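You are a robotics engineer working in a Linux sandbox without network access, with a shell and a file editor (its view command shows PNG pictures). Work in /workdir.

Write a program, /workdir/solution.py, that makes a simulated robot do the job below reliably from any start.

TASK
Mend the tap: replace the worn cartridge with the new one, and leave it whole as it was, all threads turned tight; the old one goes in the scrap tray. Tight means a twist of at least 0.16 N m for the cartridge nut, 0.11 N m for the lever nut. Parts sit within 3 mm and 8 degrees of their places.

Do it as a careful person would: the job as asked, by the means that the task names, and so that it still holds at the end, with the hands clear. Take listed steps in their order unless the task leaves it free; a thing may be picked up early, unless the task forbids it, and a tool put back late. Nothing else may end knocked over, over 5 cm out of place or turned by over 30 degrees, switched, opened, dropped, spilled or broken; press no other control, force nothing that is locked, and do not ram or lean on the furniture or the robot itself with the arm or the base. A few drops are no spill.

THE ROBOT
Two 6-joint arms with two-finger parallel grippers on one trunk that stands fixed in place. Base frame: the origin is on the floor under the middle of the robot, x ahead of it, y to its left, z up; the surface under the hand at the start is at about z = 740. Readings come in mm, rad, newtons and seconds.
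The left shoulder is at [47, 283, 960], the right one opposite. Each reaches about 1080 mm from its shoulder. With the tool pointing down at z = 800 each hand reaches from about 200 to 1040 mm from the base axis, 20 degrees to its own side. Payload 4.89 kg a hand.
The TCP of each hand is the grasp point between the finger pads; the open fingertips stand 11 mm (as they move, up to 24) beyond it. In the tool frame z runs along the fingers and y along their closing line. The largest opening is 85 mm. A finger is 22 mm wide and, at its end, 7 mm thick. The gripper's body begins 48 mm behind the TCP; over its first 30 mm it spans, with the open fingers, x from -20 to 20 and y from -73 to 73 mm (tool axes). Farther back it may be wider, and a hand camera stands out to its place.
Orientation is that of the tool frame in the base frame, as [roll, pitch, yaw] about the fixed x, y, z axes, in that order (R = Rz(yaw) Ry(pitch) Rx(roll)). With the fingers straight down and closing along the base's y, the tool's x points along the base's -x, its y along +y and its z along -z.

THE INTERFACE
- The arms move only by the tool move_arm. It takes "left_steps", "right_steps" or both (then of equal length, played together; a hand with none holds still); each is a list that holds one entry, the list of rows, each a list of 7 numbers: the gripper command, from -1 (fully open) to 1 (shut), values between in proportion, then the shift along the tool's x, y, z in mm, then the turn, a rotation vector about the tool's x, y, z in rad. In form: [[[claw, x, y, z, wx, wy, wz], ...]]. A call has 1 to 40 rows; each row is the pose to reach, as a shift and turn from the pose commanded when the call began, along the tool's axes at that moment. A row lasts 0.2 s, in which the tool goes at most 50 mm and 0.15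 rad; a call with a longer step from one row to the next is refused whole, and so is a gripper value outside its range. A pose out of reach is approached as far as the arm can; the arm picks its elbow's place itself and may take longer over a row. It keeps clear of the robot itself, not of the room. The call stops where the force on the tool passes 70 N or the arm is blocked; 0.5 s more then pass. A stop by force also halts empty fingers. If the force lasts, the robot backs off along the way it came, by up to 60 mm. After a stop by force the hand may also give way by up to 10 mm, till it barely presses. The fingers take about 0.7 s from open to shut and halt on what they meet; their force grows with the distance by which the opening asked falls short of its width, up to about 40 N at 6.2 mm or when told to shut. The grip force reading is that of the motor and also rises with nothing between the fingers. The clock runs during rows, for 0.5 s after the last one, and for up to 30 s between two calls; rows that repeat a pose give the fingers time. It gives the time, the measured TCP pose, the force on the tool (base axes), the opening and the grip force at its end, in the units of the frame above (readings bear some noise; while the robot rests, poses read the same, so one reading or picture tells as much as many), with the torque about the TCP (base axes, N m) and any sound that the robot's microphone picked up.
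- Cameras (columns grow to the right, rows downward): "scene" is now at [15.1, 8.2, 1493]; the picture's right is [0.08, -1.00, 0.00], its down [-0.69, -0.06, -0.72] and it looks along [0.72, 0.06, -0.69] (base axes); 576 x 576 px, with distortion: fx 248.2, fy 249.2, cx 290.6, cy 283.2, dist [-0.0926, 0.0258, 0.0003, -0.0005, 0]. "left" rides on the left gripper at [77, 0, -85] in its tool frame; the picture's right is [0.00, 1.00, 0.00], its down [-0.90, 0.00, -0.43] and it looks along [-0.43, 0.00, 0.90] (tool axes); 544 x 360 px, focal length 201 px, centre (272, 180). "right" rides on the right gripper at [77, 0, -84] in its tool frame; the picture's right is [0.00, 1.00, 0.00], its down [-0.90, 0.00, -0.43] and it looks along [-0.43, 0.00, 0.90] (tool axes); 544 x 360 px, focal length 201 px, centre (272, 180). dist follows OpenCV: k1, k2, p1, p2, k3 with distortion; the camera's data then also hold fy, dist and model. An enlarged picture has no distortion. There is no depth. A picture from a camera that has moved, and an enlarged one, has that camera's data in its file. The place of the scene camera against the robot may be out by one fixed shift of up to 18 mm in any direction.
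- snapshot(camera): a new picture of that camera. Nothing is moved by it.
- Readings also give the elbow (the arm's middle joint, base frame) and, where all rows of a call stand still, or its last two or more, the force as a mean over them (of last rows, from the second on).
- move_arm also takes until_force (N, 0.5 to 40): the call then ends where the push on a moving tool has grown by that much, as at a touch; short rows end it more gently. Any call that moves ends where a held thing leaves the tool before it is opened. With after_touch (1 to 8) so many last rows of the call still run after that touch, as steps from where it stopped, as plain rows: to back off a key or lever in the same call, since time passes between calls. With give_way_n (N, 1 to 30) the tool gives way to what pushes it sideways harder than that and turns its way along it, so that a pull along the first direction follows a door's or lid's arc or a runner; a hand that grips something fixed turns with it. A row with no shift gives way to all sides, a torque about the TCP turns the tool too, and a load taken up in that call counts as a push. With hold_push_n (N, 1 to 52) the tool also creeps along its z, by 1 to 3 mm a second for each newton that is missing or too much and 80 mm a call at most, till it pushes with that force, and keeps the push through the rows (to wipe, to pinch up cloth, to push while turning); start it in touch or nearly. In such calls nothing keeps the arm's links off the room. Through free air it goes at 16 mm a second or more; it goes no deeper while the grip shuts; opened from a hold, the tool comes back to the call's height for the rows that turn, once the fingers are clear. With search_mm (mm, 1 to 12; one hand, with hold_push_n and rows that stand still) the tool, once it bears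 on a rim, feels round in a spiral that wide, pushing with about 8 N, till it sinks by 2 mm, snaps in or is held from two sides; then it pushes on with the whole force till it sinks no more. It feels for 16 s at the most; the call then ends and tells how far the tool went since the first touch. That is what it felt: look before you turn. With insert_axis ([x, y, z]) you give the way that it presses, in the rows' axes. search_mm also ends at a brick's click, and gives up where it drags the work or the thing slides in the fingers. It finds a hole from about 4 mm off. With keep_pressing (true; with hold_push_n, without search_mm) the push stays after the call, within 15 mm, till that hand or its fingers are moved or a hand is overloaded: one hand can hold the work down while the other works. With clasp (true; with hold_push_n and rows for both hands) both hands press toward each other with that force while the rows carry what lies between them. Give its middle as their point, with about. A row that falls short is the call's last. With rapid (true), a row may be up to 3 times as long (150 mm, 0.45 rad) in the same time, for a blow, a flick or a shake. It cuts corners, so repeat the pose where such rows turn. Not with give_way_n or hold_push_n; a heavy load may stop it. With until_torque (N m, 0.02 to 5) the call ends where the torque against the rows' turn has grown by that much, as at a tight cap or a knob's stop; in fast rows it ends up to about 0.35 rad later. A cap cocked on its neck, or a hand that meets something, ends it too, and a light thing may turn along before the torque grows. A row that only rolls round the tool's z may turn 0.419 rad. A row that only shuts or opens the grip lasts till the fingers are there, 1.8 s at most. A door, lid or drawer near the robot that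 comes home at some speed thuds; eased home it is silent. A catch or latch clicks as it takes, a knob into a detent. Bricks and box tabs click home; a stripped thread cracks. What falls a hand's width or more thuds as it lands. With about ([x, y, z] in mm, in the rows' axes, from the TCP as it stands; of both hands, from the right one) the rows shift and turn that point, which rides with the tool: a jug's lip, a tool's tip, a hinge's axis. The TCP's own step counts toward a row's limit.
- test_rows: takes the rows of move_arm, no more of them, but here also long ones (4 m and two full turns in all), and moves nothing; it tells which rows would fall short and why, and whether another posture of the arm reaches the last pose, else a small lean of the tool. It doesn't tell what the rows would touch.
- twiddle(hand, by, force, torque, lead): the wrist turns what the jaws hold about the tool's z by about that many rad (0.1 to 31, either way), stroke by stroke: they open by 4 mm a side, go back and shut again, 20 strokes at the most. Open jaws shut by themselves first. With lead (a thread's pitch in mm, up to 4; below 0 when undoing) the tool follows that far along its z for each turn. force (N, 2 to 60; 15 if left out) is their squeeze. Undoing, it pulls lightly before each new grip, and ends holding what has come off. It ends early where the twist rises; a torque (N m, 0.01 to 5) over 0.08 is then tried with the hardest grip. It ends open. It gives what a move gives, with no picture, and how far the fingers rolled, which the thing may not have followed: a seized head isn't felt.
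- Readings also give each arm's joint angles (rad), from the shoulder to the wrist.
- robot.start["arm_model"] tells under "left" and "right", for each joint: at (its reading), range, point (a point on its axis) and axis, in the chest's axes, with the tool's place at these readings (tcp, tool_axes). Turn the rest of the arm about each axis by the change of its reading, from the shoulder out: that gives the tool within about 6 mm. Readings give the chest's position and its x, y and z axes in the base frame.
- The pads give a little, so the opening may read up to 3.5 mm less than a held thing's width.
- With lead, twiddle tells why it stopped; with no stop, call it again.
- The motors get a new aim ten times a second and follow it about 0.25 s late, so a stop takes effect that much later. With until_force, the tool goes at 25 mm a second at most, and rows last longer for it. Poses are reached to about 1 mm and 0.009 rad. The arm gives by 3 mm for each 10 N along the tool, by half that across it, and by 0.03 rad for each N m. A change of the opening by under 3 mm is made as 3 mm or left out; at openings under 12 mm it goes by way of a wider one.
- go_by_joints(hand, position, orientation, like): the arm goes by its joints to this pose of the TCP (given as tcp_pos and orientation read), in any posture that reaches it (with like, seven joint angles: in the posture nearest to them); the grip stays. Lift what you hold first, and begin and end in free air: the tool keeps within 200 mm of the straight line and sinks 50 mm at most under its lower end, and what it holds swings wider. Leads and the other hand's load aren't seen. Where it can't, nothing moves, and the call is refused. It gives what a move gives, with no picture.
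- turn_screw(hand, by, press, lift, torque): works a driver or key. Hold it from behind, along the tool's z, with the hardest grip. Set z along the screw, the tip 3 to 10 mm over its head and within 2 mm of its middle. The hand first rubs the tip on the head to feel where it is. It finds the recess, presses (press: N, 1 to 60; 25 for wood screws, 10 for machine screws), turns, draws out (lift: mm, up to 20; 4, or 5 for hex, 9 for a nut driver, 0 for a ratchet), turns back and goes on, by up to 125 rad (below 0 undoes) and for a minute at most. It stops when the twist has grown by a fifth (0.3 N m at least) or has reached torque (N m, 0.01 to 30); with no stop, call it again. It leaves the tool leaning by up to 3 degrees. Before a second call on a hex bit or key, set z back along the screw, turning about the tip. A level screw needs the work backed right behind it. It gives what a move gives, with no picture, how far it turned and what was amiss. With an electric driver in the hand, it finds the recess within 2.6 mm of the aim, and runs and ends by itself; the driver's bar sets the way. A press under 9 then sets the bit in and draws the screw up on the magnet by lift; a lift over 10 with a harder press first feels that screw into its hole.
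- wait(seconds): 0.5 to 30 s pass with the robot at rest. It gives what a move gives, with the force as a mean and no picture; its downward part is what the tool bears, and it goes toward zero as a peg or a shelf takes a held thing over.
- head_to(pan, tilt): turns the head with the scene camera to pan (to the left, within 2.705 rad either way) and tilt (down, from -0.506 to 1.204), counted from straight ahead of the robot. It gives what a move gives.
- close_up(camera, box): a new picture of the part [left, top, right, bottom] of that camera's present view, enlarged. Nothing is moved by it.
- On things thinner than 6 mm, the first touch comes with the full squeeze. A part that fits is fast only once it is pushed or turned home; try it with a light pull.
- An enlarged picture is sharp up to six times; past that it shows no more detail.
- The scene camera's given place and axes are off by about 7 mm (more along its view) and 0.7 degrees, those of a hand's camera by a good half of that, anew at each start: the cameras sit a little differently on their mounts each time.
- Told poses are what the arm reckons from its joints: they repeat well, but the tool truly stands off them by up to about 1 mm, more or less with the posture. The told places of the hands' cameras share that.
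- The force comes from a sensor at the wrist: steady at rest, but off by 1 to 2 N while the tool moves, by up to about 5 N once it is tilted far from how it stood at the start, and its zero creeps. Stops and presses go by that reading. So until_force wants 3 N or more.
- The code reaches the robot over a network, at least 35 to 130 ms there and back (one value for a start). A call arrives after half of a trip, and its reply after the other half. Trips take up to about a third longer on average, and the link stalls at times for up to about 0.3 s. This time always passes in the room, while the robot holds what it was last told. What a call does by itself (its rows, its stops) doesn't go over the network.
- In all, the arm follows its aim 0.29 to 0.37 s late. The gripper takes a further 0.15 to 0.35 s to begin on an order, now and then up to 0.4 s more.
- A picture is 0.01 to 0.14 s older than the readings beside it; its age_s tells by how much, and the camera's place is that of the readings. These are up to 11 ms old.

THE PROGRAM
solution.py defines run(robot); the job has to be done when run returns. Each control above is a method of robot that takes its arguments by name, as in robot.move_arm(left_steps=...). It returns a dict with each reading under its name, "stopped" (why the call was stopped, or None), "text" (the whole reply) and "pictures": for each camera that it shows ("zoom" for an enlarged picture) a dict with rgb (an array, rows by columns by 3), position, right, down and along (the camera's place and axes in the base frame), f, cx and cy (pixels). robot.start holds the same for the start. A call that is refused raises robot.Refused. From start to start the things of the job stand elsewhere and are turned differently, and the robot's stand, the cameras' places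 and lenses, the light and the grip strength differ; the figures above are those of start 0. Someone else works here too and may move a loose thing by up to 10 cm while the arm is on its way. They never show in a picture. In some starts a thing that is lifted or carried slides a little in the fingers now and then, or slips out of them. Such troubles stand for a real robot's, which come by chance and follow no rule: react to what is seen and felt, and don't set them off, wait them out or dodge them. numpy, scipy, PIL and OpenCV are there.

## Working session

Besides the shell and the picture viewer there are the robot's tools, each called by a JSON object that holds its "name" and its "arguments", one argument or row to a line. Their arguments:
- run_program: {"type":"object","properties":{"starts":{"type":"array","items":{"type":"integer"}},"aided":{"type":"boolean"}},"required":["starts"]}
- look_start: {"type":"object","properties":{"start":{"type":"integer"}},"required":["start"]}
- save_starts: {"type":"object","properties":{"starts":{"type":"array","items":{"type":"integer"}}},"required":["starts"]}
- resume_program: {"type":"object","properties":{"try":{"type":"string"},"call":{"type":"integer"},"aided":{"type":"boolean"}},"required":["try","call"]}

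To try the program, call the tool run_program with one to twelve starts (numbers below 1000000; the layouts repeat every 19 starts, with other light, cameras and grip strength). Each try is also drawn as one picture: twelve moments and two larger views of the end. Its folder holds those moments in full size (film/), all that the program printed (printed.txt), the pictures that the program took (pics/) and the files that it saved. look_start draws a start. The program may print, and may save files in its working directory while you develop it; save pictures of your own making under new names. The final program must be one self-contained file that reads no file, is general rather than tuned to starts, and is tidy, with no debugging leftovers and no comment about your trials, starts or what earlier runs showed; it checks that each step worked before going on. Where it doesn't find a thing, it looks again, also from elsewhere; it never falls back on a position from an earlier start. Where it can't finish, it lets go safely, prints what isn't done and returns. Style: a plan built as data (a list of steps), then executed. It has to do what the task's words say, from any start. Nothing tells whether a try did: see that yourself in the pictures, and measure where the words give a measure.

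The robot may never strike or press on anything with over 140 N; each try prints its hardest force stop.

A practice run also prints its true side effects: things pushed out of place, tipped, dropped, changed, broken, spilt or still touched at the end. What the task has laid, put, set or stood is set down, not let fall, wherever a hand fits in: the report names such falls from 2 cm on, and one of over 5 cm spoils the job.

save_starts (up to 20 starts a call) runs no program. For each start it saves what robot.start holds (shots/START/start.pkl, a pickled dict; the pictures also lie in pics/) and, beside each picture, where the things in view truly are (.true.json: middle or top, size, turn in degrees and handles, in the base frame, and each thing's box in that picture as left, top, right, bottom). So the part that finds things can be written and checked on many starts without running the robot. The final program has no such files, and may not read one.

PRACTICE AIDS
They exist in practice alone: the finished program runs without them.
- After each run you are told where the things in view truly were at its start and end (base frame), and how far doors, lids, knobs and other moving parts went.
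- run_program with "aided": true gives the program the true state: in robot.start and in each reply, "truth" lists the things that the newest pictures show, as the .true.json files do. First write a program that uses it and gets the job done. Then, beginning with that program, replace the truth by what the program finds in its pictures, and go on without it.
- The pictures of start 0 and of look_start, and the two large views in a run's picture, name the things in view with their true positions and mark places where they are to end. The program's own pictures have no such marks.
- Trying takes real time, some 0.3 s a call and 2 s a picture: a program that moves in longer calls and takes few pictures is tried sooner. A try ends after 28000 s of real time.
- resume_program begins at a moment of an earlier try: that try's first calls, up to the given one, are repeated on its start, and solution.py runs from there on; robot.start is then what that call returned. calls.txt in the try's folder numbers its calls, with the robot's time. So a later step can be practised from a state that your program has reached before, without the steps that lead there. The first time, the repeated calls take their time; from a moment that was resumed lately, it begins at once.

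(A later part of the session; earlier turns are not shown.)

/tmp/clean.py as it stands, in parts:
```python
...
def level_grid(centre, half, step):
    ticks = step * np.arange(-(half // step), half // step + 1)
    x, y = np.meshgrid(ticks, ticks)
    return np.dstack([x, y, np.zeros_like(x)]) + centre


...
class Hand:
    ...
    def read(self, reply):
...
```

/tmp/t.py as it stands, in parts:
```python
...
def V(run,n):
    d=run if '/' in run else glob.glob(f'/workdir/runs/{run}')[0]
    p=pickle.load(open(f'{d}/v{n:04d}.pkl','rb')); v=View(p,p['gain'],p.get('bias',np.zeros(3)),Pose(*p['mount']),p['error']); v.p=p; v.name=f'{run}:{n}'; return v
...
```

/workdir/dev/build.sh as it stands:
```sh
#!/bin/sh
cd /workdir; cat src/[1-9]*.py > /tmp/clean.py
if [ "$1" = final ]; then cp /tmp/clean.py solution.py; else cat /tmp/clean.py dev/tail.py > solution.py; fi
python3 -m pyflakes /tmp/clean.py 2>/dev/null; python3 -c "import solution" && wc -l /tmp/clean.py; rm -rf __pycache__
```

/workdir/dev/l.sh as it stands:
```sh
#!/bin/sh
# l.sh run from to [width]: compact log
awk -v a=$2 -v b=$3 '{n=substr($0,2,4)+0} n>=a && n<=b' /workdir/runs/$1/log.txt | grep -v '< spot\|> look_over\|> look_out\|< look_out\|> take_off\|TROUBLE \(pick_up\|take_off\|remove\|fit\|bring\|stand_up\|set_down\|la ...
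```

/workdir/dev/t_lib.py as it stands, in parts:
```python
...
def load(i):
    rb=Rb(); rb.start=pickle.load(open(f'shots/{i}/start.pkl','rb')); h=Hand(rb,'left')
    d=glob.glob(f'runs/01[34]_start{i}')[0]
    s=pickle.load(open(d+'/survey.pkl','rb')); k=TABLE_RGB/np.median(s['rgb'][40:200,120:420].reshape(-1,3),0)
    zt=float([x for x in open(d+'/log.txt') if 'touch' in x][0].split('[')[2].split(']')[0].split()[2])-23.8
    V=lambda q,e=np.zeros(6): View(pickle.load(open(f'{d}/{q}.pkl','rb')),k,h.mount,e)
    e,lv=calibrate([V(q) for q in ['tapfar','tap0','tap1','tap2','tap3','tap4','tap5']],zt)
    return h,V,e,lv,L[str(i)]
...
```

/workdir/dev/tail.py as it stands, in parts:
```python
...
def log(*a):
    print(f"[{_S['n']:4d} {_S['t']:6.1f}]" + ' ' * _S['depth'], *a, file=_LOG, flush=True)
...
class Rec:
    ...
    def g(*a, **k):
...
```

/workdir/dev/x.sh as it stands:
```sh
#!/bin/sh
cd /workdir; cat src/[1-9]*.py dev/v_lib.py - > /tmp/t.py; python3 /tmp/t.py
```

```bash
cd /workdir; cat > dev/tw.py <<'EOF'
import re,sys
run=sys.argv[1]; part=sys.argv[2] if len(sys.argv)>2 else 'lever nut'
on=False; cur=[]
def flush():
    global cur
    if cur: print('   steps',len(cur),' '.join(cur[::max(1,len(cur)//14)]+cur[-1:]))
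    cur=[]
for l in open(f'/workdir/runs/{run}/log.txt'):
    if '> screw_on' in l and part in l: on=True
    if '> let_go' in l and on: flush(); on=False
    if not on: continue
    m=re.search(r'\. (\d+) \[(.*?)\].*-> \[(.*?)\] F \[(.*?)\] T (\S+) w (\S+) q (\S+) ?(.*)',l)
    if m:
        row=[float(x) for x in m[2].split()]
        if abs(row[6]-0.02)<0.005: cur.append(f'{float(m[5])*100:.0f}')
        elif 'until_torque' in l: flush(); print(l[1:5],'stroke z',m[3].split(',')[2],'Fz',m[4].split(',')[2],'T',m[5],'w',m[6],'q',m[7],m[8][:20])
flush()
EOF
for s in 111 118 119 110 121; do echo == $s; python3 dev/tw.py 027_start$s | tail -n +4; done
```

```text
== 111
 402 stroke z  933.5 Fz  -0.7 T 0.01 w 24.0 q -2.751  
 406 stroke z  932.8 Fz  -0.7 T 0.08 w 23.2 q -0.503 stopped in row 24 (l
   steps 60 13 18 4 -1 6 4 6 4 5 4 5 10 10 11 12 14
 472 stroke z  932.5 Fz  -0.5 T -0.02 w 23.6 q 2.737 stopped in row 2 (le
   steps 14 5 7 6 3 2 4 4 3 6 5 7 9 8 7 7
 492 stroke z  932.5 Fz  -1.1 T -0.01 w 23.6 q 2.744 stopped in row 2 (le
   steps 14 4 5 4 6 8 5 7 5 3 7 6 4 9 7 7
 512 stroke z  932.4 Fz  -0.4 T -0.04 w 23.2 q 2.721 stopped in row 2 (le
   steps 14 7 8 6 3 6 10 7 10 9 7 8 8 9 7 7
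 532 stroke z  932.4 Fz  -0.7 T -0.03 w 24.0 q 2.405 stopped in row 3 (le
   steps 14 9 9 6 8 7 8 7 7 8 7 6 9 8 9 9
 552 stroke z  932.3 Fz  -1.0 T -0.07 w 23.6 q 2.721 stopped in row 2 (le
   steps 60 9 10 11 15 13 12 17 16 17 16 12 12 18 19 15 18
 618 stroke z  932.1 Fz  -0.4 T -0.08 w 24.0 q 2.693 stopped in row 2 (le
   steps 39 11 8 11 11 12 8 10 9 7 11 12 13 13 14 12 14 17 17 14 45 45
== 118
 401 stroke z  932.8 Fz  -0.2 T 0.02 w 24.0 q -2.752  
 405 stroke z  933.0 Fz  0.7 T -0.1 w 23.1 q -0.536 stopped in row 25 (l
   steps 60 12 11 14 11 11 10 11 13 11 12 11 13 11 12 9 10
 471 stroke z  932.6 Fz  0.0 T -0.01 w 23.6 q 2.742 stopped in row 2 (le
   steps 14 5 5 6 5 5 3 5 5 4 4 4 6 6 6 6
 491 stroke z  932.3 Fz  -0.9 T -0.05 w 23.6 q 2.004 stopped in row 7 (le
   steps 14 6 6 5 7 6 6 8 7 5 7 6 7 6 7 7
 511 stroke z  932.3 Fz  0.0 T -0.05 w 23.6 q 2.646 stopped in row 3 (le
   steps 14 6 6 7 5 7 6 4 4 7 7 8 7 5 8 8
 531 stroke z  932.2 Fz  -0.2 T -0.05 w 23.1 q 2.66 stopped in row 2 (le
   steps 14 4 8 7 6 6 8 5 7 8 7 8 7 8 7 7
 551 stroke z  932.2 Fz  -0.7 T -0.05 w 23.6 q 2.681 stopped in row 3 (le
   steps 60 6 7 8 10 9 9 19 17 16 17 19 18 23 23 27 23
 617 stroke z  932.1 Fz  -0.2 T -0.09 w 24.0 q 2.744 stopped in row 2 (le
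   steps 20 9 12 10 9 10 12 9 10 12 13 14 13 8 10 15 11 12 9 20 39 39
== 119
 380 stroke z  933.1 Fz  0.3 T 0.0 w 24.0 q -2.752  
 384 stroke z  932.8 Fz  0.6 T -0.04 w 23.0 q 0.349 stopped in row 18 (l
   steps 14 0 -1 0 -1 0 2 -1 0 -1 1 1 1 5 5 5
 404 stroke z  932.9 Fz  0.5 T -0.11 w 23.7 q 2.199 stopped in row 6 (le
   steps 60 4 7 0 3 1 3 2 1 5 7 12 6 10 10 7 8
 470 stroke z  932.5 Fz  1.0 T -0.08 w 24.0 q 2.032 stopped in row 7 (le
   steps 14 3 2 2 1 2 1 3 6 5 7 3 1 4 2 2
 490 stroke z  932.4 Fz  0.3 T -0.09 w 24.0 q 1.534 stopped in row 11 (l
   steps 60 1 6 6 6 5 4 8 5 7 6 9 3 11 12 7 12
 556 stroke z  932.3 Fz  0.5 T -0.11 w 23.7 q 2.709 stopped in row 2 (le
   steps 25 5 6 9 11 11 7 10 14 12 8 11 8 8 12 16 15 13 14 17 14 7 7 10 10 33 33
== 110
 385 stroke z  934.8 Fz  3.4 T 0.01 w 24.0 q -2.754  
 389 stroke z  933.9 Fz  1.2 T -0.09 w 23.1 q -0.513 stopped in row 25 (l
   steps 19 1 1 12 10 9 16 22 14 14 15 23 24 24 19 24 22 25 23 29 29
== 121
 401 stroke z  932.7 Fz  -0.2 T -0.02 w 24.1 q -2.749  
 405 stroke z  932.3 Fz  0.2 T -0.11 w 23.1 q -0.487 stopped in row 24 (l
   steps 17 5 7 3 13 14 9 14 12 13 9 16 10 23 25 16 22 28 28
```

```bash
cd /workdir; ls runs/027_start111 | grep -v '^v0' | head; ls runs | sed 's/_start.*//' | uniq -c | tr '\n' ' '; for d in runs/01[6-9]_* runs/02[016]_*; do [ -f $d/log.txt ] && echo -n "$(basename $d):$(grep -c '> tighten lever nut' $d/log.txt)/$(awk '/> screw_on lever nut/{f=1} f&&/0\.02\] ->/{n++} END{print n+0}' $d/log.txt) "; done; echo; grep -n "def press_home" -A28 src_024/6_job.py
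```

```text
calls.txt
film
film.png
log.txt
pics
printed.txt
solution.py
      1 002       1 003       1 004       1 005       1 006       1 007       1 008       1 009       1 010       1 011       1 012      12 013       7 014       1 015       4 016       8 017       1 018       8 019       2 020      12 021       9 022       3 023       4 024       4 025       6 026      12 027 016_start0:0/0 016_start1:0/0 016_start2:0/0 016_start3:0/0 017_start1:0/0 017_start13:0/0 017_start3:0/0 017_start4:0/0 017_start5:0/0 017_start6:0/0 017_start7:0/0 017_start8:0/0 019_start1:0/0 019_start10:0/0 019_start11:0/0 019_start3:0/0 019_start5:0/0 019_start7:0/0 019_start8:0/0 019_start9:0/0 020_start13:0/0 020_start3:0/0 021_start12:0/0 021_start14:0/0 021_start15:0/0 021_start16:0/0 021_start17:0/0 021_start18:0/0 021_start19:0/0 021_start21:0/0 021_start25:0/0 021_start26:0/0 021_start30:0/0 021_start7:0/0 026_start104:0/0 026_start105:0/0 026_start106:0/0 026_start107:0/0 026_start108:0/0 026_start109:0/0 
433:    def press_home(self, part, tool):
434-        """Push the held part to its seat.  The smooth dome would slide between the pads: it is pressed from above."""
435-        hand = self.hand
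436-        if part is DOME:
437-            self.let_go()
438-            hand.open_to(DOME_SHOULDER)
439-            tool = tool.raised(part.height - part.tips + fingertip(DOME_SHOULDER) - fingertip(part.width))
440-        if not self.press(tool.pos[2], part.push):
441-            raise Trouble(f"the {part.name} does not go home")
442-
443-    def screw_on(self, part):
444-        hand = self.hand
445-        hand.shift(-1)
446-        for _ in range(14):
447-            if hand.spin(-hand.room_to_spin(-1), part.lead, 0.145, until_torque=0.35 * part.twist) and self.tighten(part):
448-                return
449-            self.grip_again(part, -1)
450-        raise Trouble(f"the {part.name} does not get tight")
451-
452-    def tighten(self, part):
453-        """Turn a nut on in small steps, for as long as it resists; tells whether it got tight."""
454-        hand = self.hand
455-        hand.open_to(part.width + 12)
456-        if hand.room_to_spin(-1) < 1.5:
457-            hand.spin(1.5)
458-        zero, most = hand.twist, 0.0
459-        self.grip(part)
460-        for step in range(60):
461-            hand.spin(-0.022)
```

```bash
cd /workdir; for d in runs/021_* runs/026_start106 runs/027_*; do echo -n "$(basename $d | sed s/start//): "; python3 - $d <<'EOF'
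import re,sys
on=False; T=[]; n=0
for l in open(sys.argv[1]+'/log.txt'):
    if re.search(r'> screw_on +lever nut',l): on=True
    if on and re.search(r'> tighten',l): n+=1
    if on and '> let_go' in l: break
    m=re.search(r'\. (\d+) \[(.*?)\].*-> \[(.*?)\] F \[(.*?)\] T (\S+) w (\S+) q (\S+) ?(.*)',l)
    if on and m and abs(float(m[2].split()[6])-0.02)<0.005: T.append(float(m[5]))
print(n,len(T),' '.join(f'{t*100:.0f}' for t in T[:26]))
EOF
done; tail -n 3 runs/027_start111/calls.txt | cut -c1-200
```

```text
021_12: 1 16 4 7 16 8 7 4 15 20 24 15 18 20 23 23 22 35
021_14: 1 19 0 -2 7 3 10 4 10 14 17 10 7 15 11 15 22 15 15 21 24
021_15: 1 13 12 12 -1 5 10 9 8 14 21 21 14 18 26
021_16: 1 11 5 15 15 6 15 9 19 17 19 19 26
021_17: 1 18 9 10 2 17 17 11 17 12 21 23 13 18 21 23 26 23 16 33
021_18: 1 16 11 16 6 12 12 16 15 23 21 22 17 23 27 21 25 29
021_19: 1 20 11 11 16 15 16 18 20 20 21 14 21 26 19 23 26 26 27 29 29 35
021_21: 1 14 13 5 9 9 11 20 22 10 16 17 16 19 20 28
021_25: 0 0 
021_26: 1 17 13 12 15 13 9 9 19 15 12 15 16 12 20 21 20 17 30
021_30: 1 35 8 13 8 12 17 17 9 16 16 16 15 16 24 15 6 19 19 13 13 14 8 21 14 18 18 25
021_7: 1 19 1 3 5 11 9 1 7 7 6 18 11 18 20 24 18 19 17 23 26
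026_106: 1 14 7 8 10 9 14 16 17 16 22 20 22 21 25 30
027_110: 1 19 1 1 12 10 9 16 22 14 14 15 23 24 24 19 24 22 25 23 29
027_111: 7 215 13 3 15 17 18 9 3 5 4 3 4 3 -1 5 5 5 6 4 4 3 4 3 2 6 6 5
027_112: 1 15 9 13 3 16 15 12 19 17 21 14 23 25 17 26 29
027_113: 1 14 10 3 17 13 20 11 15 15 21 20 20 25 25 28
027_114: 1 15 10 13 10 14 15 19 16 16 17 20 17 21 16 19 28
027_115: 1 32 1 0 -2 0 -4 3 -4 -7 -3 5 6 -2 5 11 8 4 6 1 7 13 7 13 10 14 12 19
027_116: 0 0 
027_117: 1 20 5 1 12 11 0 14 14 16 13 6 9 8 5 17 15 8 13 16 18 24
027_118: 7 196 12 12 11 18 11 19 16 16 14 17 20 12 11 8 10 10 11 9 11 12 10 10 10 11 11 11
027_119: 5 173 0 -1 0 -1 0 2 -1 0 -1 1 1 1 5 5 4 11 13 10 7 11 2 1 0 0 0 1
027_120: 1 23 10 1 12 7 8 11 16 17 12 15 9 17 19 21 18 15 24 18 23 23 27 22 34
027_121: 1 17 5 7 3 13 14 9 14 12 13 9 16 10 23 25 16 22 28
711 1127.4 s move_arm
712 1128.4 s move_arm
713 1128.5 s snapshot
```

```bash
cd /workdir; grep -c heard runs/027_start11[189]/log.txt; sed -n '404,412p' runs/027_start111/calls.txt | cut -c1-100; cat dev/exp_thread.py | head -30; cat > solution.py <<'EOF'
import numpy as np
def run(robot):
    def show(r, k):
        t = robot.snapshot(camera='left').get('truth') or []
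        print(k, 'T', r['left_torque'], 'F', r['left_force'], 'w', r['left_grip_width'], 'q', r['left_joint angles'][6], [(x['name'][:9], x.get('yaw'), x.get('foot_top_z')) for x in t if x['name'] in ('lever nut', 'mixer lever', 'new cartridge')], [l for l in r['text'].split('\n') if 'heard' in l])
    show(robot.start, 'start')
    for k in range(24):
        r = robot.move_arm(left_steps=[[[1, 0, 0, 0, 0, 0, 0.022 if k < 12 else 0.1]] * 2])
        show(r, k)
    print(r['text'][:900])
EOF
```

```text
runs/027_start111/log.txt:2
runs/027_start118/log.txt:2
runs/027_start119/log.txt:2
404 736.1 s move_arm
405 737.8 s move_arm
406 743.2 s move_arm
407 744.6 s move_arm
408 746.1 s move_arm
409 747.1 s move_arm
410 748.2 s move_arm
411 749.2 s move_arm
412 750.3 s move_arm

def true_of(job, name):
    job.hand.robot.snapshot(camera='left'); t = _S['truth'].get(name)
    return t and (t['yaw'], t['foot_top_z'][0])
def sweep(job, part, step, count, limit):
    hand = job.hand; out = []
    for k in range(count):
        hand.spin(step); out.append(hand.twist)
        if abs(hand.twist) > limit and len(out) > 1 and abs(out[-2]) > limit: break
    print(part.name, step, np.round(out, 2).tolist(), 'w', hand.width, true_of(job, part.name))
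def probe(job, part, limit):
    hand = job.hand; tool = job.wound(part, 1)
    job.grip_on_tap(part, stance(tool.pos, hand.bearing(tool.pos)))
    print('start', true_of(job, part.name))
    sweep(job, part, 0.04, 20, 5)
    sweep(job, part, -0.04, 60, limit)
    sweep(job, part, 0.04, 25, 5)
    job.let_go()
def again(job, part, limit):
    hand = job.hand
    job.take_off(part); job.lay_aside()
    tool = job.bring(part); job.lower(part, tool); job.screw_on(part)
    print('stop', true_of(job, part.name), hand.wrist)
    hand.open_to(part.width + 12); hand.spin(hand.room_to_spin(1) - 1); job.grip(part)
    print('regrip', true_of(job, part.name))
    sweep(job, part, -0.04, 90, limit)
    sweep(job, part, 0.04, 25, 5)
    job.let_go()
PLAN = PLAN[:2] + [("a", probe, LEVER_NUT, 0.3), ("a", again, LEVER_NUT, 0.3)] + PLAN[4:7] + [("b", probe, CARTRIDGE_NUT, 0.6), ("b", again, CARTRIDGE_NUT, 0.6)]
```

{"name": "resume_program", "arguments": {
  "try": "027_start111",
  "call": 408,
  "aided": true
}}

```text
start 111: the program ran to its end; ended at 773 s after 49 calls; force stops 1, the hardest at 70 N; side effects: mx lever is still touched; mx knob is still touched; picture: runs/028_start111/film.png
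truly, at the start (base frame, mm): new cartridge middle [601.0, 42.0, 778.0], turned -52.0 degrees; mixer lever middle [714.0, 200.0, 898.0], turned -90.0 degrees; dome cover middle [750.0, 200.0, 870.0], turned -90.0 degrees; lever nut middle [750.0, 200.0, 916.0], turned -90.0 degrees; scrap top [760.0, -80.0, 744.0], turned -90.0 degrees
truly, at the end (base frame, mm): mixer lever middle [714.0, 201.0, 898.0], turned -91.0 degrees; dome cover middle [750.0, 200.0, 870.0], turned -90.0 degrees; lever nut middle [750.0, 200.0, 916.0], turned 104.0 degrees; worn cartridge middle [760.0, -80.0, 782.0], turned -120.0 degrees; scrap top [760.0, -80.0, 744.0], turned -90.0 degrees; scrap tray middle [760.0, -80.0, 754.0], turned -90.0 degrees; tap leaflet middle [984.0, 442.0, 873.0], turned -89.0 degrees
91.0, [887.0, 909.0]), ('lever nut', 155.0, [909.0, 924.0])] []
15 T [-0.13, 0.02, 0.06] F [-0.9, 0.1, -0.3] w 23.2 q -1.162 [('new cartr', -90.0, [842.0, 918.0]), ('mixer lev', -91.0, [887.0, 909.0]), ('lever nut', 149.0, [909.0, 924.0])] []
16 T [-0.14, 0.09, 0.03] F [1.0, 0.4, -1.1] w 23.2 q -1.264 [('new cartr', -90.0, [842.0, 918.0]), ('mixer lev', -91.0, [887.0, 909.0]), ('lever nut', 144.0, [909.0, 924.0])] []
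17 T [0.0, -0.13, 0.03] F [-1.1, 0.2, -0.7] w 23.2 q -1.361 [('new cartr', -90.0, [842.0, 918.0]), ('mixer lev', -91.0, [887.0, 909.0]), ('lever nut', 138.0, [909.0, 924.0])] []
18 T [-0.07, -0.06, 0.07] F [-0.8, 0.0, -0.6] w 23.2 q -1.466 [('new cartr', -90.0, [842.0, 918.0]), ('mixer lev', -91.0, [887.0, 909.0]), ('lever nut', 132.0, [909.0, 924.0])] []
19 T [-0.05, 0.01, 0.04] F [0.0, 0.6, -0.3] w 23.2 q -1.566 [('new cartr', -90.0, [842.0, 918.0]), ('mixer lev', -91.0, [887.0, 909.0]), ('lever nut', 127.0, [909.0, 924.0])] []
20 T [-0.12, 0.02, 0.08] F [-0.4, 0.3, -0.4] w 23.2 q -1.665 [('new cartr', -90.0, [842.0, 918.0]), ('mixer lev', -91.0, [887.0, 909.0]), ('lever nut', 121.0, [909.0, 924.0])] []
21 T [-0.12, -0.01, 0.11] F [-0.9, 0.8, -0.4] w 23.2 q -1.761 [('new cartr', -90.0, [842.0, 918.0]), ('mixer lev', -91.0, [887.0, 909.0]), ('lever nut', 115.0, [909.0, 924.0])] []
22 T [-0.03, -0.04, 0.08] F [-0.5, 0.5, -0.9] w 23.2 q -1.862 [('new cartr', -91.0, [842.0, 918.0]), ('mixer lev', -91.0, [887.0, 909.0]), ('lever nut', 110.0, [909.0, 924.0])] []
23 T [-0.12, -0.02, 0.08] F [-0.7, 0.7, -0.4] w 23.2 q -1.965 [('new cartr', -91.0, [842.0, 918.0]), ('mixer lev', -91.0, [887.0, 909.0]), ('lever nut', 104.0, [909.0, 924.0])] []
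t: 772.8
left_tcp_pos: [750.0, 200.1, 932.5]
left_orientation: [3.134, 0.003, 1.056]
left_force: [-0.7, 0.7, -0.4]
left_torque: [-0.12, -0.02, 0.08]
left_grip_width: 23.2
left_grip_force: 36.7
left_joint angles: [0.12, 0.607, 0.0, 1.316, 1.927, 1.566, -1.965]
left_elbow: [300.1, 384.0, 1309.0]
right_tcp_pos: [379.8, -559.7, 1149.4]
right_orientation: [-3.141, 0.0, 3.142]
right_force: [-0.3, -0.4, 0.2]
right_torque: [0.06, -0.04, -0.01]
right_grip_width: 85.2
right_grip_force: 0.1
right_joint angles: [-0.806, -0.407, 0.0, 1.871, 1.466, 1.571, -0.806]
right_elbow: [-51.1, -294.1, 1349.9]
left joints allow a turn about the tool's z of: [1.047, -4.887]
chest position: [0.1, -0.1, 959.9]
chest axes: [[1.0, 0.0, 0.0], [0.0, 1.0, 0.0], [0.0, 0.0, 1.0]]
head pan, tilt: [0.042, 0.714]
stops so far: 1, the hardest at 70 N
```

```bash
cd /workdir; dev/build.sh final; head -17 runs/028_start111/printed.txt | sed -E "s/\('new cartr', ([-0-9.]+), \[[^]]*\]\)/c\1/; s/\('mixer lev', ([-0-9.]+), \[[^]]*\]\)/l\1/; s/\('lever nut', ([-0-9.]+), \[[^]]*\]\)/n\1/" | cut -c1-130; grep heard runs/027_start11[189]/log.txt | sed -E 's/ +/ /g; s/\. [0-9]+ \[.*-> //; s/runs.027_start//' | cut -c1-140
```

```text
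1439 /tmp/clean.py
start T [-0.07, -0.03, 0.07] F [-0.3, 1.7, -0.2] w 23.2 q -0.503 [c-90.0, l-90.0, n-174.0] []
0 T [0.04, -0.03, 0.03] F [-0.4, -0.5, -1.0] w 23.2 q -0.518 [c-90.0, l-90.0, n-174.0] []
1 T [-0.06, 0.07, 0.1] F [-0.4, 0.3, -0.4] w 23.2 q -0.543 [c-90.0, l-90.0, n-176.0] []
2 T [0.18, -0.02, 0.08] F [0.1, 0.0, -1.1] w 23.2 q -0.567 [c-90.0, l-90.0, n-177.0] []
3 T [0.16, -0.05, 0.16] F [0.6, 0.4, -0.6] w 23.2 q -0.585 [c-90.0, l-90.0, n-178.0] []
4 T [0.04, 0.0, 0.09] F [-0.5, -0.1, -0.6] w 23.2 q -0.611 [c-90.0, l-90.0, n-179.0] []
5 T [0.03, -0.06, 0.05] F [0.5, 0.6, -0.2] w 23.2 q -0.632 [c-90.0, l-90.0, n180.0] []
6 T [-0.05, 0.01, 0.05] F [0.2, 0.4, -0.8] w 23.2 q -0.656 [c-90.0, l-90.0, n179.0] []
7 T [-0.28, 0.03, 0.04] F [0.5, 1.0, -0.9] w 23.2 q -0.677 [c-90.0, l-90.0, n177.0] []
8 T [-0.19, 0.05, 0.03] F [0.3, 0.9, -1.0] w 23.2 q -0.7 [c-90.0, l-90.0, n176.0] []
9 T [-0.17, -0.02, 0.01] F [-0.7, -0.1, -0.4] w 23.2 q -0.721 [c-90.0, l-90.0, n175.0] []
10 T [0.04, -0.04, 0.03] F [-0.2, 0.2, -0.4] w 23.2 q -0.742 [c-90.0, l-91.0, n174.0] []
11 T [-0.1, 0.04, 0.0] F [0.4, 0.0, -0.6] w 23.2 q -0.763 [c-90.0, l-91.0, n172.0] []
12 T [-0.11, -0.03, 0.05] F [0.1, 0.6, -0.5] w 23.2 q -0.866 [c-90.0, l-91.0, n167.0] []
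13 T [-0.16, 0.1, 0.07] F [0.4, 1.3, -0.6] w 23.2 q -0.962 [c-90.0, l-91.0, n161.0] []
14 T [0.11, -0.16, 0.03] F [-0.3, -0.3, -0.9] w 23.2 q -1.066 [c-90.0, l-91.0, n155.0] []
15 T [-0.13, 0.02, 0.06] F [-0.9, 0.1, -0.3] w 23.2 q -1.162 [c-90.0, l-91.0, n149.0] []
111/log.txt:[ 122 198.2] [749.9, 200.5, 904.0] F [-0.2, 0.2, -0.8] T -0.01 w 48.8 q 0.12 ['heard: pop']
111/log.txt:[ 325 578.2] [750.5, 200.2, 907.6] F [-0.9, 0.1, 1.2] T 0.03 w 24.0 q 0.136 stopped in row 17 (left hand): the force on the tool
118/log.txt:[ 123 206.0] [850.0, 200.1, 904.0] F [-0.4, 0.3, -0.9] T 0.0 w 48.8 q 0.11 ['heard: pop']
118/log.txt:[ 301 573.2] [849.5, 200.9, 907.7] F [-5.2, 3.3, 20.5] T 0.03 w 21.6 q 0.106 ['heard: snap']
119/log.txt:[ 125 212.8] [700.8, 49.9, 903.7] F [0.0, 0.0, 0.0] T -0.02 w 48.6 q 0.337 ['heard: pop']
119/log.txt:[ 300 587.6] [700.6, 49.9, 907.9] F [-0.7, -0.1, 0.4] T 0.0 w 23.7 q 0.353 stopped in row 16 (left hand): the force on the tool 
```

```bash
cd /workdir; for f in $(grep -l regrip runs/*/printed.txt); do echo == $f; sed -E 's/0\.([0-9])([],])/0.\10\2/g; s/(-?)0\.([0-9][0-9]),?/\1\2/g' $f | cut -c1-330 | head -20; done | head -40
```

```text
== runs/020_start13/printed.txt
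start (-900 909.0)
lever nut 04 [-10 -08 -08 -03 02 02 02 00 01 -01 -02 02 01 00 01 00 -01 -01 -03 01] w 23.6 (-400 909.0)
lever nut -04 [00 01 02 02 00 -01 03 02 01 -01 03 04 01 04 04 05 02 02 04 09 06 05 16 16 19 23 19 25 21 18 29 27 30 33 34] w 23.2 (-113.0, 909.0)
lever nut 04 [-21 -24 -28 -27 -20 -12 -13 -19 -14 -08 -04 -11 -09 -02 -05 -05 01 01 -02 00 00 00 -02 -01 00] w 23.2 (-600 909.0)
stop (-138.0, 909.0) -459
regrip (-138.0, 909.0)
lever nut -04 [12 13 12 15 13 19 21 18 23 28 26 24 30 33 35] w 23.2 (-162.0, 909.0)
lever nut 04 [-12 -25 -20 -21 -25 -15 -13 -16 -14 -10 -12 -09 -05 -05 -05 -03 -01 -01 -04 01 00 -01 -02 -01 02] w 23.2 (-105.0, 909.0)
start (-900 861.0)
cartridge nut 04 [-29 -29 -26 -24 -19 -02 -16 -14 -11 -08 -06 -02 -03 -03 -02 -03 -01 -03 -02 -01] w 41.4 (-44.0, 861.0)
cartridge nut -04 [07 04 06 07 05 04 05 06 09 11 14 16 17 05 04 21 05 03 26 28 32 30 29 47 74 78] w 41.0 (-900 861.0)
cartridge nut 04 [00 -25 -26 -25 -23 -22 -18 -02 -15 -12 -10 -07 -05 -01 -01 -01 -01 00 -01 -01 00 -01 -02 -02 -01] w 40.7 (-37.0, 861.0)
stop (-500 861.0) 681
regrip (-500 861.0)
cartridge nut -04 [20 24 26 25 17 03 27 28 29 32 30 56 86 80] w 41.0 (-68.0, 861.0)
cartridge nut 04 [-02 -28 -26 -26 -27 -25 -19 -19 -14 -13 -09 -08 -05 -04 -02 -02 -01 -02 -01 01 -01 00 -03 -01 -03] w 40.7 (-15.0, 861.0)
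The tap is mended.
t 885.2 calls 521
== runs/020_start3/printed.txt
start (-900 909.0)
lever nut 04 [-09 -06 -06 -02 -02 -01 -04 02 -03 00 02 04 01 00 00 01 00 00 02 -01] w 23.7 (-45.0, 909.0)
lever nut -04 [-01 02 00 02 00 00 -01 01 02 00 02 -01 04 05 04 01 03 02 -01 07 18 16 24 23 22 13 34 26 28 29 40 35] w 23.7 (-117.0, 909.0)
lever nut 04 [-17 -24 -32 -30 -18 -17 -28 -29 -08 -22 -05 -19 -12 -04 -09 01 -07 -06 -05 -06 -03 -01 00 -01 00] w 23.2 (-67.0, 909.0)
a: the lever nut is no longer where it was seen
stop (-156.0, 909.0) -442
regrip (-156.0, 909.0)
lever nut -04 [06 07 10 08 08 15 12 18 15 12 19 16 13 22 25 24 25 27 33 35] w 23.2 (172.0, 909.0)
lever nut 04 [-33 -24 -24 -18 -14 -17 -15 -10 -10 -10 -10 -09 -05 -03 -03 00 -01 -02 -05 -04 -02 -01 -01 -01 02] w 23.2 (-134.0, 909.0)
start (-900 861.0)
cartridge nut 04 [-04 -28 -26 -27 -26 -23 -20 -18 -14 -12 -08 -06 -05 -04 -02 -02 -02 -01 -01 -05] w 40.8 (-47.0, 861.0)
cartridge nut -04 [04 02 06 04 04 02 07 10 14 15 17 22 22 26 28 32 30 31 66 1.07] w 40.8 (-900 861.0)
cartridge nut 04 [09 -28 -26 -24 -26 -21 -17 -18 -14 -14 -08 -06 -05 -02 -05 02 -02 -01 -03 -02 -01 -01 01 00 -03] w 40.8 (-36.0, 861.0)
stop (-79.0, 861.0) 576
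regrip (-79.0, 861.0)
cartridge nut -04 [22 27 30 30 29 32 78 72] w 41.6 (-93.0, 861.0)
cartridge nut 04 [-29 -30 -27 -23 -24 -20 -19 -17 -13 -09 -08 -06 -04 -02 -02 -02 -02 -02 -01 -04 -01 -03 -03 -02 -01] w 41.6 (-37.0, 861.0)
The tap is mended.
t 887.3 calls 540
```

```bash
cd /workdir; for d in runs/027_*; do echo -n "$(basename $d | sed s/027_start//): "; grep '< press' $d/log.txt | sed -E 's/.*= ([-0-9.]+).*/\1/' | tr '\n' ' '; echo " | moves in lower(lever): $(awk '/> lower +lever P/{f=1} f&&/> press/{exit} f&&/until_force/{n++} END{print n}' $d/log.txt)"; done; dev/x.sh <<'EOF'
import pickle
p=pickle.load(open(sorted(glob.glob('/workdir/shots/*/start.pkl'))[0],'rb'))
print(open(sorted(glob.glob('/workdir/shots/*/pics/*left*.true.json'))[0]).read().replace('\n','').replace(' ','')[:1500])
EOF
```

```text
110: -0.10 -0.10 0.10 -0.30 -0.00 -0.00 -0.20  | moves in lower(lever): 2
111: -2.30 -0.20 0.20 -0.60 -0.30 -0.20 -0.10  | moves in lower(lever): 1
112: -1.80 -0.20 0.00 -0.20 -0.20 -0.10 0.20  | moves in lower(lever): 1
113: -0.60 0.20 0.10 0.00 -0.20 0.10 0.00  | moves in lower(lever): 1
114: -2.20 -0.20 0.10 -0.20 0.30 -0.00 -0.20  | moves in lower(lever): 1
115: -2.20 -0.30 0.10 -0.10 0.20 -0.20 -0.10  | moves in lower(lever): 1
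116:  | moves in lower(lever): 
117: -1.40 -0.40 -0.10 -0.20 0.10 0.10 0.00  | moves in lower(lever): 1
118: -1.90 -0.20 0.20 0.00 -0.20 -0.10 0.00  | moves in lower(lever): 10
119: -1.90 -0.10 0.00 -0.10 0.00 0.30 0.20  | moves in lower(lever): 2
120: -2.40 -0.10 -0.10 -0.20 -0.00 0.00 0.10  | moves in lower(lever): 1
121: -1.70 0.20 0.20 0.10 -0.40 -0.00 0.10  | moves in lower(lever): 2
{"time_s":0.0,"things":[{"name":"newcartridge","centre":[614.0,80.0,778.0],"size":[25.0,25.0,76.0],"yaw":179.0,"tilt":0,"foot_top_z":[740.0,816.0],"box":[191,164,208,184]},{"name":"mixerlever","centre":[714.0,150.0,898.0],"size":[47.0,118.0,22.0],"yaw":-90.0,"tilt":0,"foot_top_z":[887.0,909.0],"box":[211,225,236,274]},{"name":"domecover","centre":[750.0,150.0,870.0],"size":[49.0,49.0,28.0],"yaw":-90.0,"tilt":0,"foot_top_z":[856.0,884.0],"box":[214,238,239,259]},{"name":"levernut","centre":[750.0,150.0,916.0],"size":[24.0,24.0,15.0],"yaw":-90.0,"tilt":0,"foot_top_z":[909.0,924.0],"box":[214,264,228,278]},{"name":"scrap","top":[760.0,-130.0,744.0],"size":[124.0,94.0],"yaw":-90.0}]}
```

```bash
cd /workdir; cat > solution.py <<'EOF'
import numpy as np
def run(robot):
    def yaws():
        t = robot.snapshot(camera='left').get('truth') or []
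        return ' '.join(f"{x['name'][:7]}{x.get('yaw'):.0f}/{x['foot_top_z'][0]:.0f}" for x in t if x['name'] in ('lever nut', 'mixer lever', 'new cartridge'))
    def sweep(name, step, n, stop=9):
        T = []
        for k in range(n):
            r = robot.move_arm(left_steps=[[[1, 0, 0, 0, 0, 0, step]] * 2]); T.append(r['left_torque'][2])
            if abs(T[-1]) > stop: break
        print(name, step, ' '.join(f'{t*100:.0f}' for t in T), '| w', r['left_grip_width'], 'Fz', r['left_force'][2], yaws())
    def regrip(a):
        robot.move_arm(left_steps=[[[0.16, 0, 0, 0, 0, 0, 0]] * 2])
        n = int(abs(a) / 0.38) + 1
        r = robot.move_arm(left_steps=[[[0.16, 0, 0, 0, 0, 0, a * min(k + 1, n) / n] for k in range(n + 1)]]); z = r['left_torque'][2]
        r = robot.move_arm(left_steps=[[[1, 0, 0, 0, 0, 0, 0]] * 2]); print('regrip zero', z, 'q', r['left_joint angles'][6])
    sweep('on', 0.04, 12)
    sweep('off', -0.05, 24)
    sweep('on', 0.05, 28)
    sweep('off', -0.05, 32)
    regrip(-2)
    sweep('on', 0.05, 30, 0.4)
    sweep('on', 0.1, 20, 0.4)
    regrip(-4.2)
    sweep('on', 0.06, 60, 0.4)
    sweep('off', -0.06, 30)
    sweep('off', -0.14, 14)
EOF
```

```text
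(no output)
```

{"name": "resume_program", "arguments": {
  "try": "027_start111",
  "call": 408,
  "aided": true
}}

```text
start 111: the program ran to its end; ended at 1012 s after 256 calls; force stops 0; side effects: mx lever is still touched; mx knob is still touched; picture: runs/029_start111/film.png
truly, at the start (base frame, mm): new cartridge middle [601.0, 42.0, 778.0], turned -52.0 degrees; mixer lever middle [714.0, 200.0, 898.0], turned -90.0 degrees; dome cover middle [750.0, 200.0, 870.0], turned -90.0 degrees; lever nut middle [750.0, 200.0, 916.0], turned -90.0 degrees; scrap top [760.0, -80.0, 744.0], turned -90.0 degrees
truly, at the end (base frame, mm): mixer lever middle [715.0, 199.0, 898.0], turned -89.0 degrees; dome cover middle [750.0, 200.0, 870.0], turned -90.0 degrees; lever nut middle [750.0, 200.0, 916.0], turned 40.0 degrees; worn cartridge middle [760.0, -80.0, 782.0], turned -120.0 degrees; scrap top [760.0, -80.0, 744.0], turned -90.0 degrees; scrap tray middle [760.0, -80.0, 754.0], turned -90.0 degrees; tap leaflet middle [984.0, 442.0, 873.0], turned -89.0 degrees
on 0.04 6 18 22 23 10 3 3 4 4 4 4 4 | w 23.2 Fz -1.0 mixer l-91/887 lever n161/909
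off -0.05 -2 -1 2 1 3 3 0 1 1 -1 1 3 2 0 1 2 0 2 2 1 4 1 2 0 | w 23.2 Fz -0.8 mixer l-87/887 lever n-131/909
on 0.05 3 2 2 2 3 5 5 4 3 6 4 4 5 5 3 5 5 6 6 2 6 7 6 8 9 7 6 7 | w 23.2 Fz -0.8 mixer l-96/887 lever n150/909
off -0.05 0 0 0 0 1 -1 -3 -1 1 1 0 0 0 1 0 0 4 1 3 2 0 1 0 1 0 -2 1 0 0 0 1 2 | w 23.2 Fz -0.7 mixer l-86/887 lever n-119/909
regrip zero 0.03 q 2.419
on 0.05 5 4 3 3 4 5 4 6 3 4 5 4 4 5 3 2 -1 5 4 6 7 5 4 4 8 8 6 6 5 7 | w 23.6 Fz -0.1 mixer l-96/887 lever n155/909
on 0.1 7 6 6 7 6 8 9 5 9 9 8 7 8 7 0 11 8 6 9 8 | w 23.2 Fz -0.6 mixer l-98/887 lever n39/909
regrip zero 0.04 q 3.063
on 0.06 9 7 8 8 9 10 10 11 11 7 13 8 12 9 10 13 11 13 11 11 12 15 11 11 12 9 13 13 12 13 15 16 17 16 15 13 16 16 14 16 14 16 11 13 12 16 17 16 13 32 56 | w 23.6 Fz -0.4 mixer l-101/886 lever n-133/908
off -0.06 -5 -10 -9 -11 -12 -11 -10 -14 -9 -9 -3 -9 -9 -6 -10 -12 -9 -9 -11 -8 -7 -9 -7 -10 -6 -7 -9 -9 -7 -7 | w 23.6 Fz -0.7 mixer l-96/886 lever n-33/908
off -0.14 -7 -7 -4 -6 -4 -6 -5 -6 -4 -2 -9 -4 -2 -11 | w 23.6 Fz -0.6 mixer l-89/887 lever n40/909
```

```bash
cd /workdir; cat > dev/exp_nut.py <<'EOF'
import numpy as np
def run(robot):
    def yaws():
        r = robot.snapshot(camera='left'); t = r.get('truth') or []
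        return ' '.join(f"{x['name'][:7]}{x.get('yaw'):.0f}/{x['foot_top_z'][0]:.0f}" for x in t if x['name'] in ('lever nut', 'mixer lever', 'new cartridge'))
    def sweep(name, step, n, stop=9):
        T = []
        for k in range(n):
            r = robot.move_arm(left_steps=[[[1, 0, 0, 0, 0, 0, step]] * 2]); T.append(r['left_torque'][2])
            if abs(T[-1]) > stop: break
        print(name, step, ' '.join(f'{t*100:.0f}' for t in T), '| t', r['t'], 'w', r['left_grip_width'], 'Fz', r['left_force'][2], yaws())
    def claw(c): return robot.move_arm(left_steps=[[[c, 0, 0, 0, 0, 0, 0]] * 2])
EOF
cp dev/exp_nut.py solution.py; cat >> solution.py <<'EOF'
    sweep('off', -0.05, 14)
    sweep('on', 0.05, 14)
    sweep('on', 0.022, 20, 0.3)
    sweep('off', -0.05, 14)
    sweep('on', 0.05, 14)
    sweep('on', 0.022, 40, 0.4)
EOF
```

```text
(no output)
```

{"name": "resume_program", "arguments": {
  "try": "027_start111",
  "call": 408,
  "aided": true
}}

```text
start 111: the program ran to its end; ended at 868 s after 122 calls; force stops 0; side effects: mx lever is still touched; mx knob is still touched; picture: runs/030_start111/film.png
truly, at the start (base frame, mm): new cartridge middle [601.0, 42.0, 778.0], turned -52.0 degrees; mixer lever middle [714.0, 200.0, 898.0], turned -90.0 degrees; dome cover middle [750.0, 200.0, 870.0], turned -90.0 degrees; lever nut middle [750.0, 200.0, 916.0], turned -90.0 degrees; scrap top [760.0, -80.0, 744.0], turned -90.0 degrees
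truly, at the end (base frame, mm): mixer lever middle [718.0, 215.0, 898.0], turned -116.0 degrees; dome cover middle [750.0, 200.0, 870.0], turned -90.0 degrees; lever nut middle [750.0, 200.0, 916.0], turned 111.0 degrees; worn cartridge middle [760.0, -80.0, 782.0], turned -120.0 degrees; scrap top [760.0, -80.0, 744.0], turned -90.0 degrees; scrap tray middle [760.0, -80.0, 754.0], turned -90.0 degrees; tap leaflet middle [984.0, 442.0, 873.0], turned -89.0 degrees
off -0.05 1 -3 -6 5 1 1 1 1 2 0 1 1 0 2 | t 760.8 w 23.6 Fz -0.6 mixer l-86/887 lever n-135/909
on 0.05 3 3 6 3 4 4 6 3 6 5 7 4 2 6 | t 775.6 w 23.2 Fz -0.2 mixer l-96/887 lever n-174/909
on 0.022 4 7 8 8 8 7 6 6 11 11 7 7 9 10 9 7 14 14 10 12 | t 796.7 w 23.2 Fz -0.8 mixer l-97/886 lever n161/909
off -0.05 -3 -3 -4 -4 -4 -3 -3 -2 -2 -1 -2 -1 -1 0 | t 811.5 w 23.2 Fz 0.0 mixer l-85/887 lever n-159/909
on 0.05 6 5 7 8 9 10 11 8 8 13 13 11 11 11 | t 826.2 w 23.2 Fz -0.3 mixer l-100/887 lever n161/909
on 0.022 15 13 15 15 16 15 19 16 17 16 15 14 17 15 15 16 18 20 16 18 18 19 19 22 15 16 17 17 18 19 18 14 19 20 18 19 21 18 20 20 | t 868.4 w 23.2 Fz -0.5 mixer l-116/887 lever n111/909
```

```bash
cd /workdir; cp dev/exp_nut.py solution.py; cat >> solution.py <<'EOF'
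    print(yaws())
    for k in range(4):
        r = robot.wait(seconds=4); print(r['t'], r['left_torque'], yaws())
    sweep('on', 0.03, 20, 0.3)
    claw(0.16); robot.wait(seconds=20); claw(1)
    sweep('off', -0.04, 20)
    sweep('on', 0.04, 24, 0.35)
    sweep('off', -0.04, 20)
EOF
```

```text
(no output)
```

{"name": "resume_program", "arguments": {
  "try": "027_start111",
  "call": 408,
  "aided": true
}}

```text
start 111: the program ran to its end; ended at 877 s after 100 calls; force stops 0; side effects: mx lever is still touched; mx knob is still touched; picture: runs/031_start111/film.png
truly, at the start (base frame, mm): new cartridge middle [601.0, 42.0, 778.0], turned -52.0 degrees; mixer lever middle [714.0, 200.0, 898.0], turned -90.0 degrees; dome cover middle [750.0, 200.0, 870.0], turned -90.0 degrees; lever nut middle [750.0, 200.0, 916.0], turned -90.0 degrees; scrap top [760.0, -80.0, 744.0], turned -90.0 degrees
truly, at the end (base frame, mm): mixer lever middle [715.0, 197.0, 898.0], turned -86.0 degrees; dome cover middle [750.0, 200.0, 870.0], turned -90.0 degrees; lever nut middle [750.0, 200.0, 916.0], turned -170.0 degrees; worn cartridge middle [760.0, -80.0, 782.0], turned -120.0 degrees; scrap top [760.0, -80.0, 744.0], turned -90.0 degrees; scrap tray middle [760.0, -80.0, 754.0], turned -90.0 degrees; tap leaflet middle [984.0, 442.0, 873.0], turned -89.0 degrees
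mixer l-90/887 lever n-174/909
750.7 [-0.06, -0.04, 0.0] mixer l-90/887 lever n-173/909
755.2 [-0.03, 0.03, -0.02] mixer l-90/887 lever n-174/909
759.9 [-0.24, 0.05, 0.01] mixer l-90/887 lever n-173/909
764.4 [-0.17, 0.04, 0.0] mixer l-90/887 lever n-173/909
on 0.03 5 3 8 8 8 8 8 8 7 5 10 8 10 8 11 13 11 9 11 10 | t 785.6 w 23.2 Fz -0.4 mixer l-95/887 lever n153/909
off -0.04 6 -1 1 5 2 5 1 1 0 3 0 0 1 0 1 0 0 1 0 -1 | t 830.4 w 23.2 Fz -0.5 mixer l-86/887 lever n-161/909
on 0.04 5 5 7 8 5 5 5 4 5 1 8 3 6 5 6 6 11 10 10 6 9 10 9 9 | t 855.7 w 23.2 Fz -0.7 mixer l-96/887 lever n144/909
off -0.04 -3 -3 -3 -2 -3 0 -3 -2 -4 -3 -2 -2 -2 -2 -1 -1 0 -2 -3 -1 | t 876.8 w 23.2 Fz -0.4 mixer l-86/887 lever n-170/909
```

```bash
cd /workdir; cp dev/exp_nut.py solution.py; cat >> solution.py <<'EOF'
    claw(0.16); robot.move_arm(left_steps=[[[0.16, 0, 0, -3.5, 0, 0, 0]] * 2]); claw(1)
    for k in range(4):
        r = robot.wait(seconds=4); print(r['t'], r['left_torque'], yaws())
    sweep('on', 0.03, 20, 0.3)
    claw(0.16); robot.wait(seconds=20); claw(1)
    sweep('off', -0.04, 20)
    sweep('on', 0.04, 24, 0.35)
    robot.wait(seconds=20)
    sweep('off', -0.04, 20)
EOF
```

```text
(no output)
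```

{"name": "resume_program", "arguments": {
  "try": "027_start111",
  "call": 408,
  "aided": true
}}

```text
start 111: the program ran to its end; ended at 896 s after 94 calls; force stops 0; side effects: mx knob is still touched; picture: runs/032_start111/film.png
truly, at the start (base frame, mm): new cartridge middle [601.0, 42.0, 778.0], turned -52.0 degrees; mixer lever middle [714.0, 200.0, 898.0], turned -90.0 degrees; dome cover middle [750.0, 200.0, 870.0], turned -90.0 degrees; lever nut middle [750.0, 200.0, 916.0], turned -90.0 degrees; scrap top [760.0, -80.0, 744.0], turned -90.0 degrees
truly, at the end (base frame, mm): mixer lever middle [715.0, 199.0, 898.0], turned -90.0 degrees; dome cover middle [750.0, 200.0, 870.0], turned -90.0 degrees; lever nut middle [750.0, 200.0, 916.0], turned -154.0 degrees; worn cartridge middle [760.0, -80.0, 782.0], turned -120.0 degrees; scrap top [760.0, -80.0, 744.0], turned -90.0 degrees; scrap tray middle [760.0, -80.0, 754.0], turned -90.0 degrees; tap leaflet middle [984.0, 442.0, 873.0], turned -89.0 degrees
754.8 [0.19, -0.14, -0.1] mixer l-90/887 lever n-173/909
759.4 [-0.27, 0.0, 0.04] mixer l-90/887 lever n-173/909
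764.0 [-0.11, 0.01, 0.03] mixer l-90/887 lever n-173/909
768.6 [-0.24, 0.04, 0.06] mixer l-90/887 lever n-173/909
on 0.03 2 10 14 15 16 17 17 19 25 21 25 23 33 | t 784.0 w 23.2 Fz -1.2 mixer l-91/887 lever n168/909
off -0.04 -25 -17 -17 -12 -10 -5 -13 -4 -4 -2 -5 4 -3 8 2 1 1 0 0 0 | t 829.8 w 23.2 Fz -0.8 mixer l-90/887 lever n-148/909
on 0.04 4 6 5 3 3 7 5 8 10 11 17 14 18 18 23 20 21 31 29 31 29 38 | t 853.0 w 23.2 Fz -0.5 mixer l-90/887 lever n165/909
off -0.04 -14 -20 -16 -14 -13 -14 -14 -9 -5 -11 -9 -7 -4 -5 -3 6 -1 0 1 2 | t 895.5 w 23.2 Fz -0.6 mixer l-90/887 lever n-154/909
```

```bash
cd /workdir; dev/build.sh final; dev/l.sh 027_start116 155 166 130 | head -24; dev/x.sh <<'EOF'
fs=sorted(glob.glob('/workdir/runs/027_start116/v*.pkl')); v=V('027_start116',int(fs[-1][-8:-4])); b=v.p['bench']
bare=np.unpackbits(b['bare'])[:201*201].reshape(201,201); g=level_grid([700,0,0],1000,10.)
print(g[bare>0].min(0),g[bare>0].max(0), b['tap']['pos'], b['tray']['pos'], {k:q['pos'][:2] for k,q in b['loose'].items()})
EOF
```

```text
1439 /tmp/clean.py
155 .3 -> [649.9, 49.2, 890.1] F [0.0, -0.3, -5.6] w 41.9 q 2.751 
156 .3 -> [649.9, 49.2, 890.1] F [-0.7, 0.1, -0.7] w 41.9 q 2.751 
156 > grip_again cartridge nut 1
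157 .2 -> [649.9, 49.2, 890.1] F [0.1, 0.2, 0.2] w 53.9 q 2.751 
158 .16 -> [649.9, 49.2, 889.6] F [0.1, 0.0, 0.4] w 53.9 q -2.751 
158 > grip cartridge nut
159 .2 -> [649.9, 49.4, 889.7] F [0.0, 0.2, 0.4] w 40.9 q -2.751 
160 .16 -> [649.6, 49.6, 891.0] F [-0.2, -0.2, -0.1] w 40.9 q 2.752 
161 .3 -> [649.6, 49.4, 893.6] F [0.0, -0.3, -0.1] w 40.9 q 2.751 
161 > lift 64.00 5
162 .14 -> [649.5, 49.0, 957.7] F [0.3, 0.0, -0.5] w 40.9 q 2.752 
162 > lay_aside 
162 > set_down P([410.05 109.68 764.6 ] y120.4 t0.1)
162 > travel P([410.05 109.68 804.6 ] y120.4 t0.1)
163 .10 -> [410.3, 110.0, 939.5] F [0.2, -0.1, 0.3] w 30.1 q 2.538  the held thing left the tool;  ['heard: thud']
164 .4 -> [410.2, 110.0, 969.8] F [-0.1, -0.1, -0.1] w 0.0 q 2.538 ['heard: thud']
164 ! TROUBLE travel the hand was stopped on its way
164 > take_stock 
165 .2 -> [410.2, 110.0, 969.9] F [-0.2, 0.4, 0.6] w 0.0 q 2.538 
165 > let_go 
166 .2 -> [410.3, 110.0, 969.9] F [-0.3, 0.2, 0.2] w 59.2 q 2.538 
[ 220. -650.    0.] [1140.  760.    0.] [649.49  49.61 740.6 ] [ 568.  -124.   740.6] {'new cartridge': array([516.11,  95.61]), 'lever nut': array([640.44, 240.32]), 'lever': array([530.59, 219.91]), 'dome cover': array([430.66, -30.68]), 'cartridge nut': array([410.15, 110.45])}
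```

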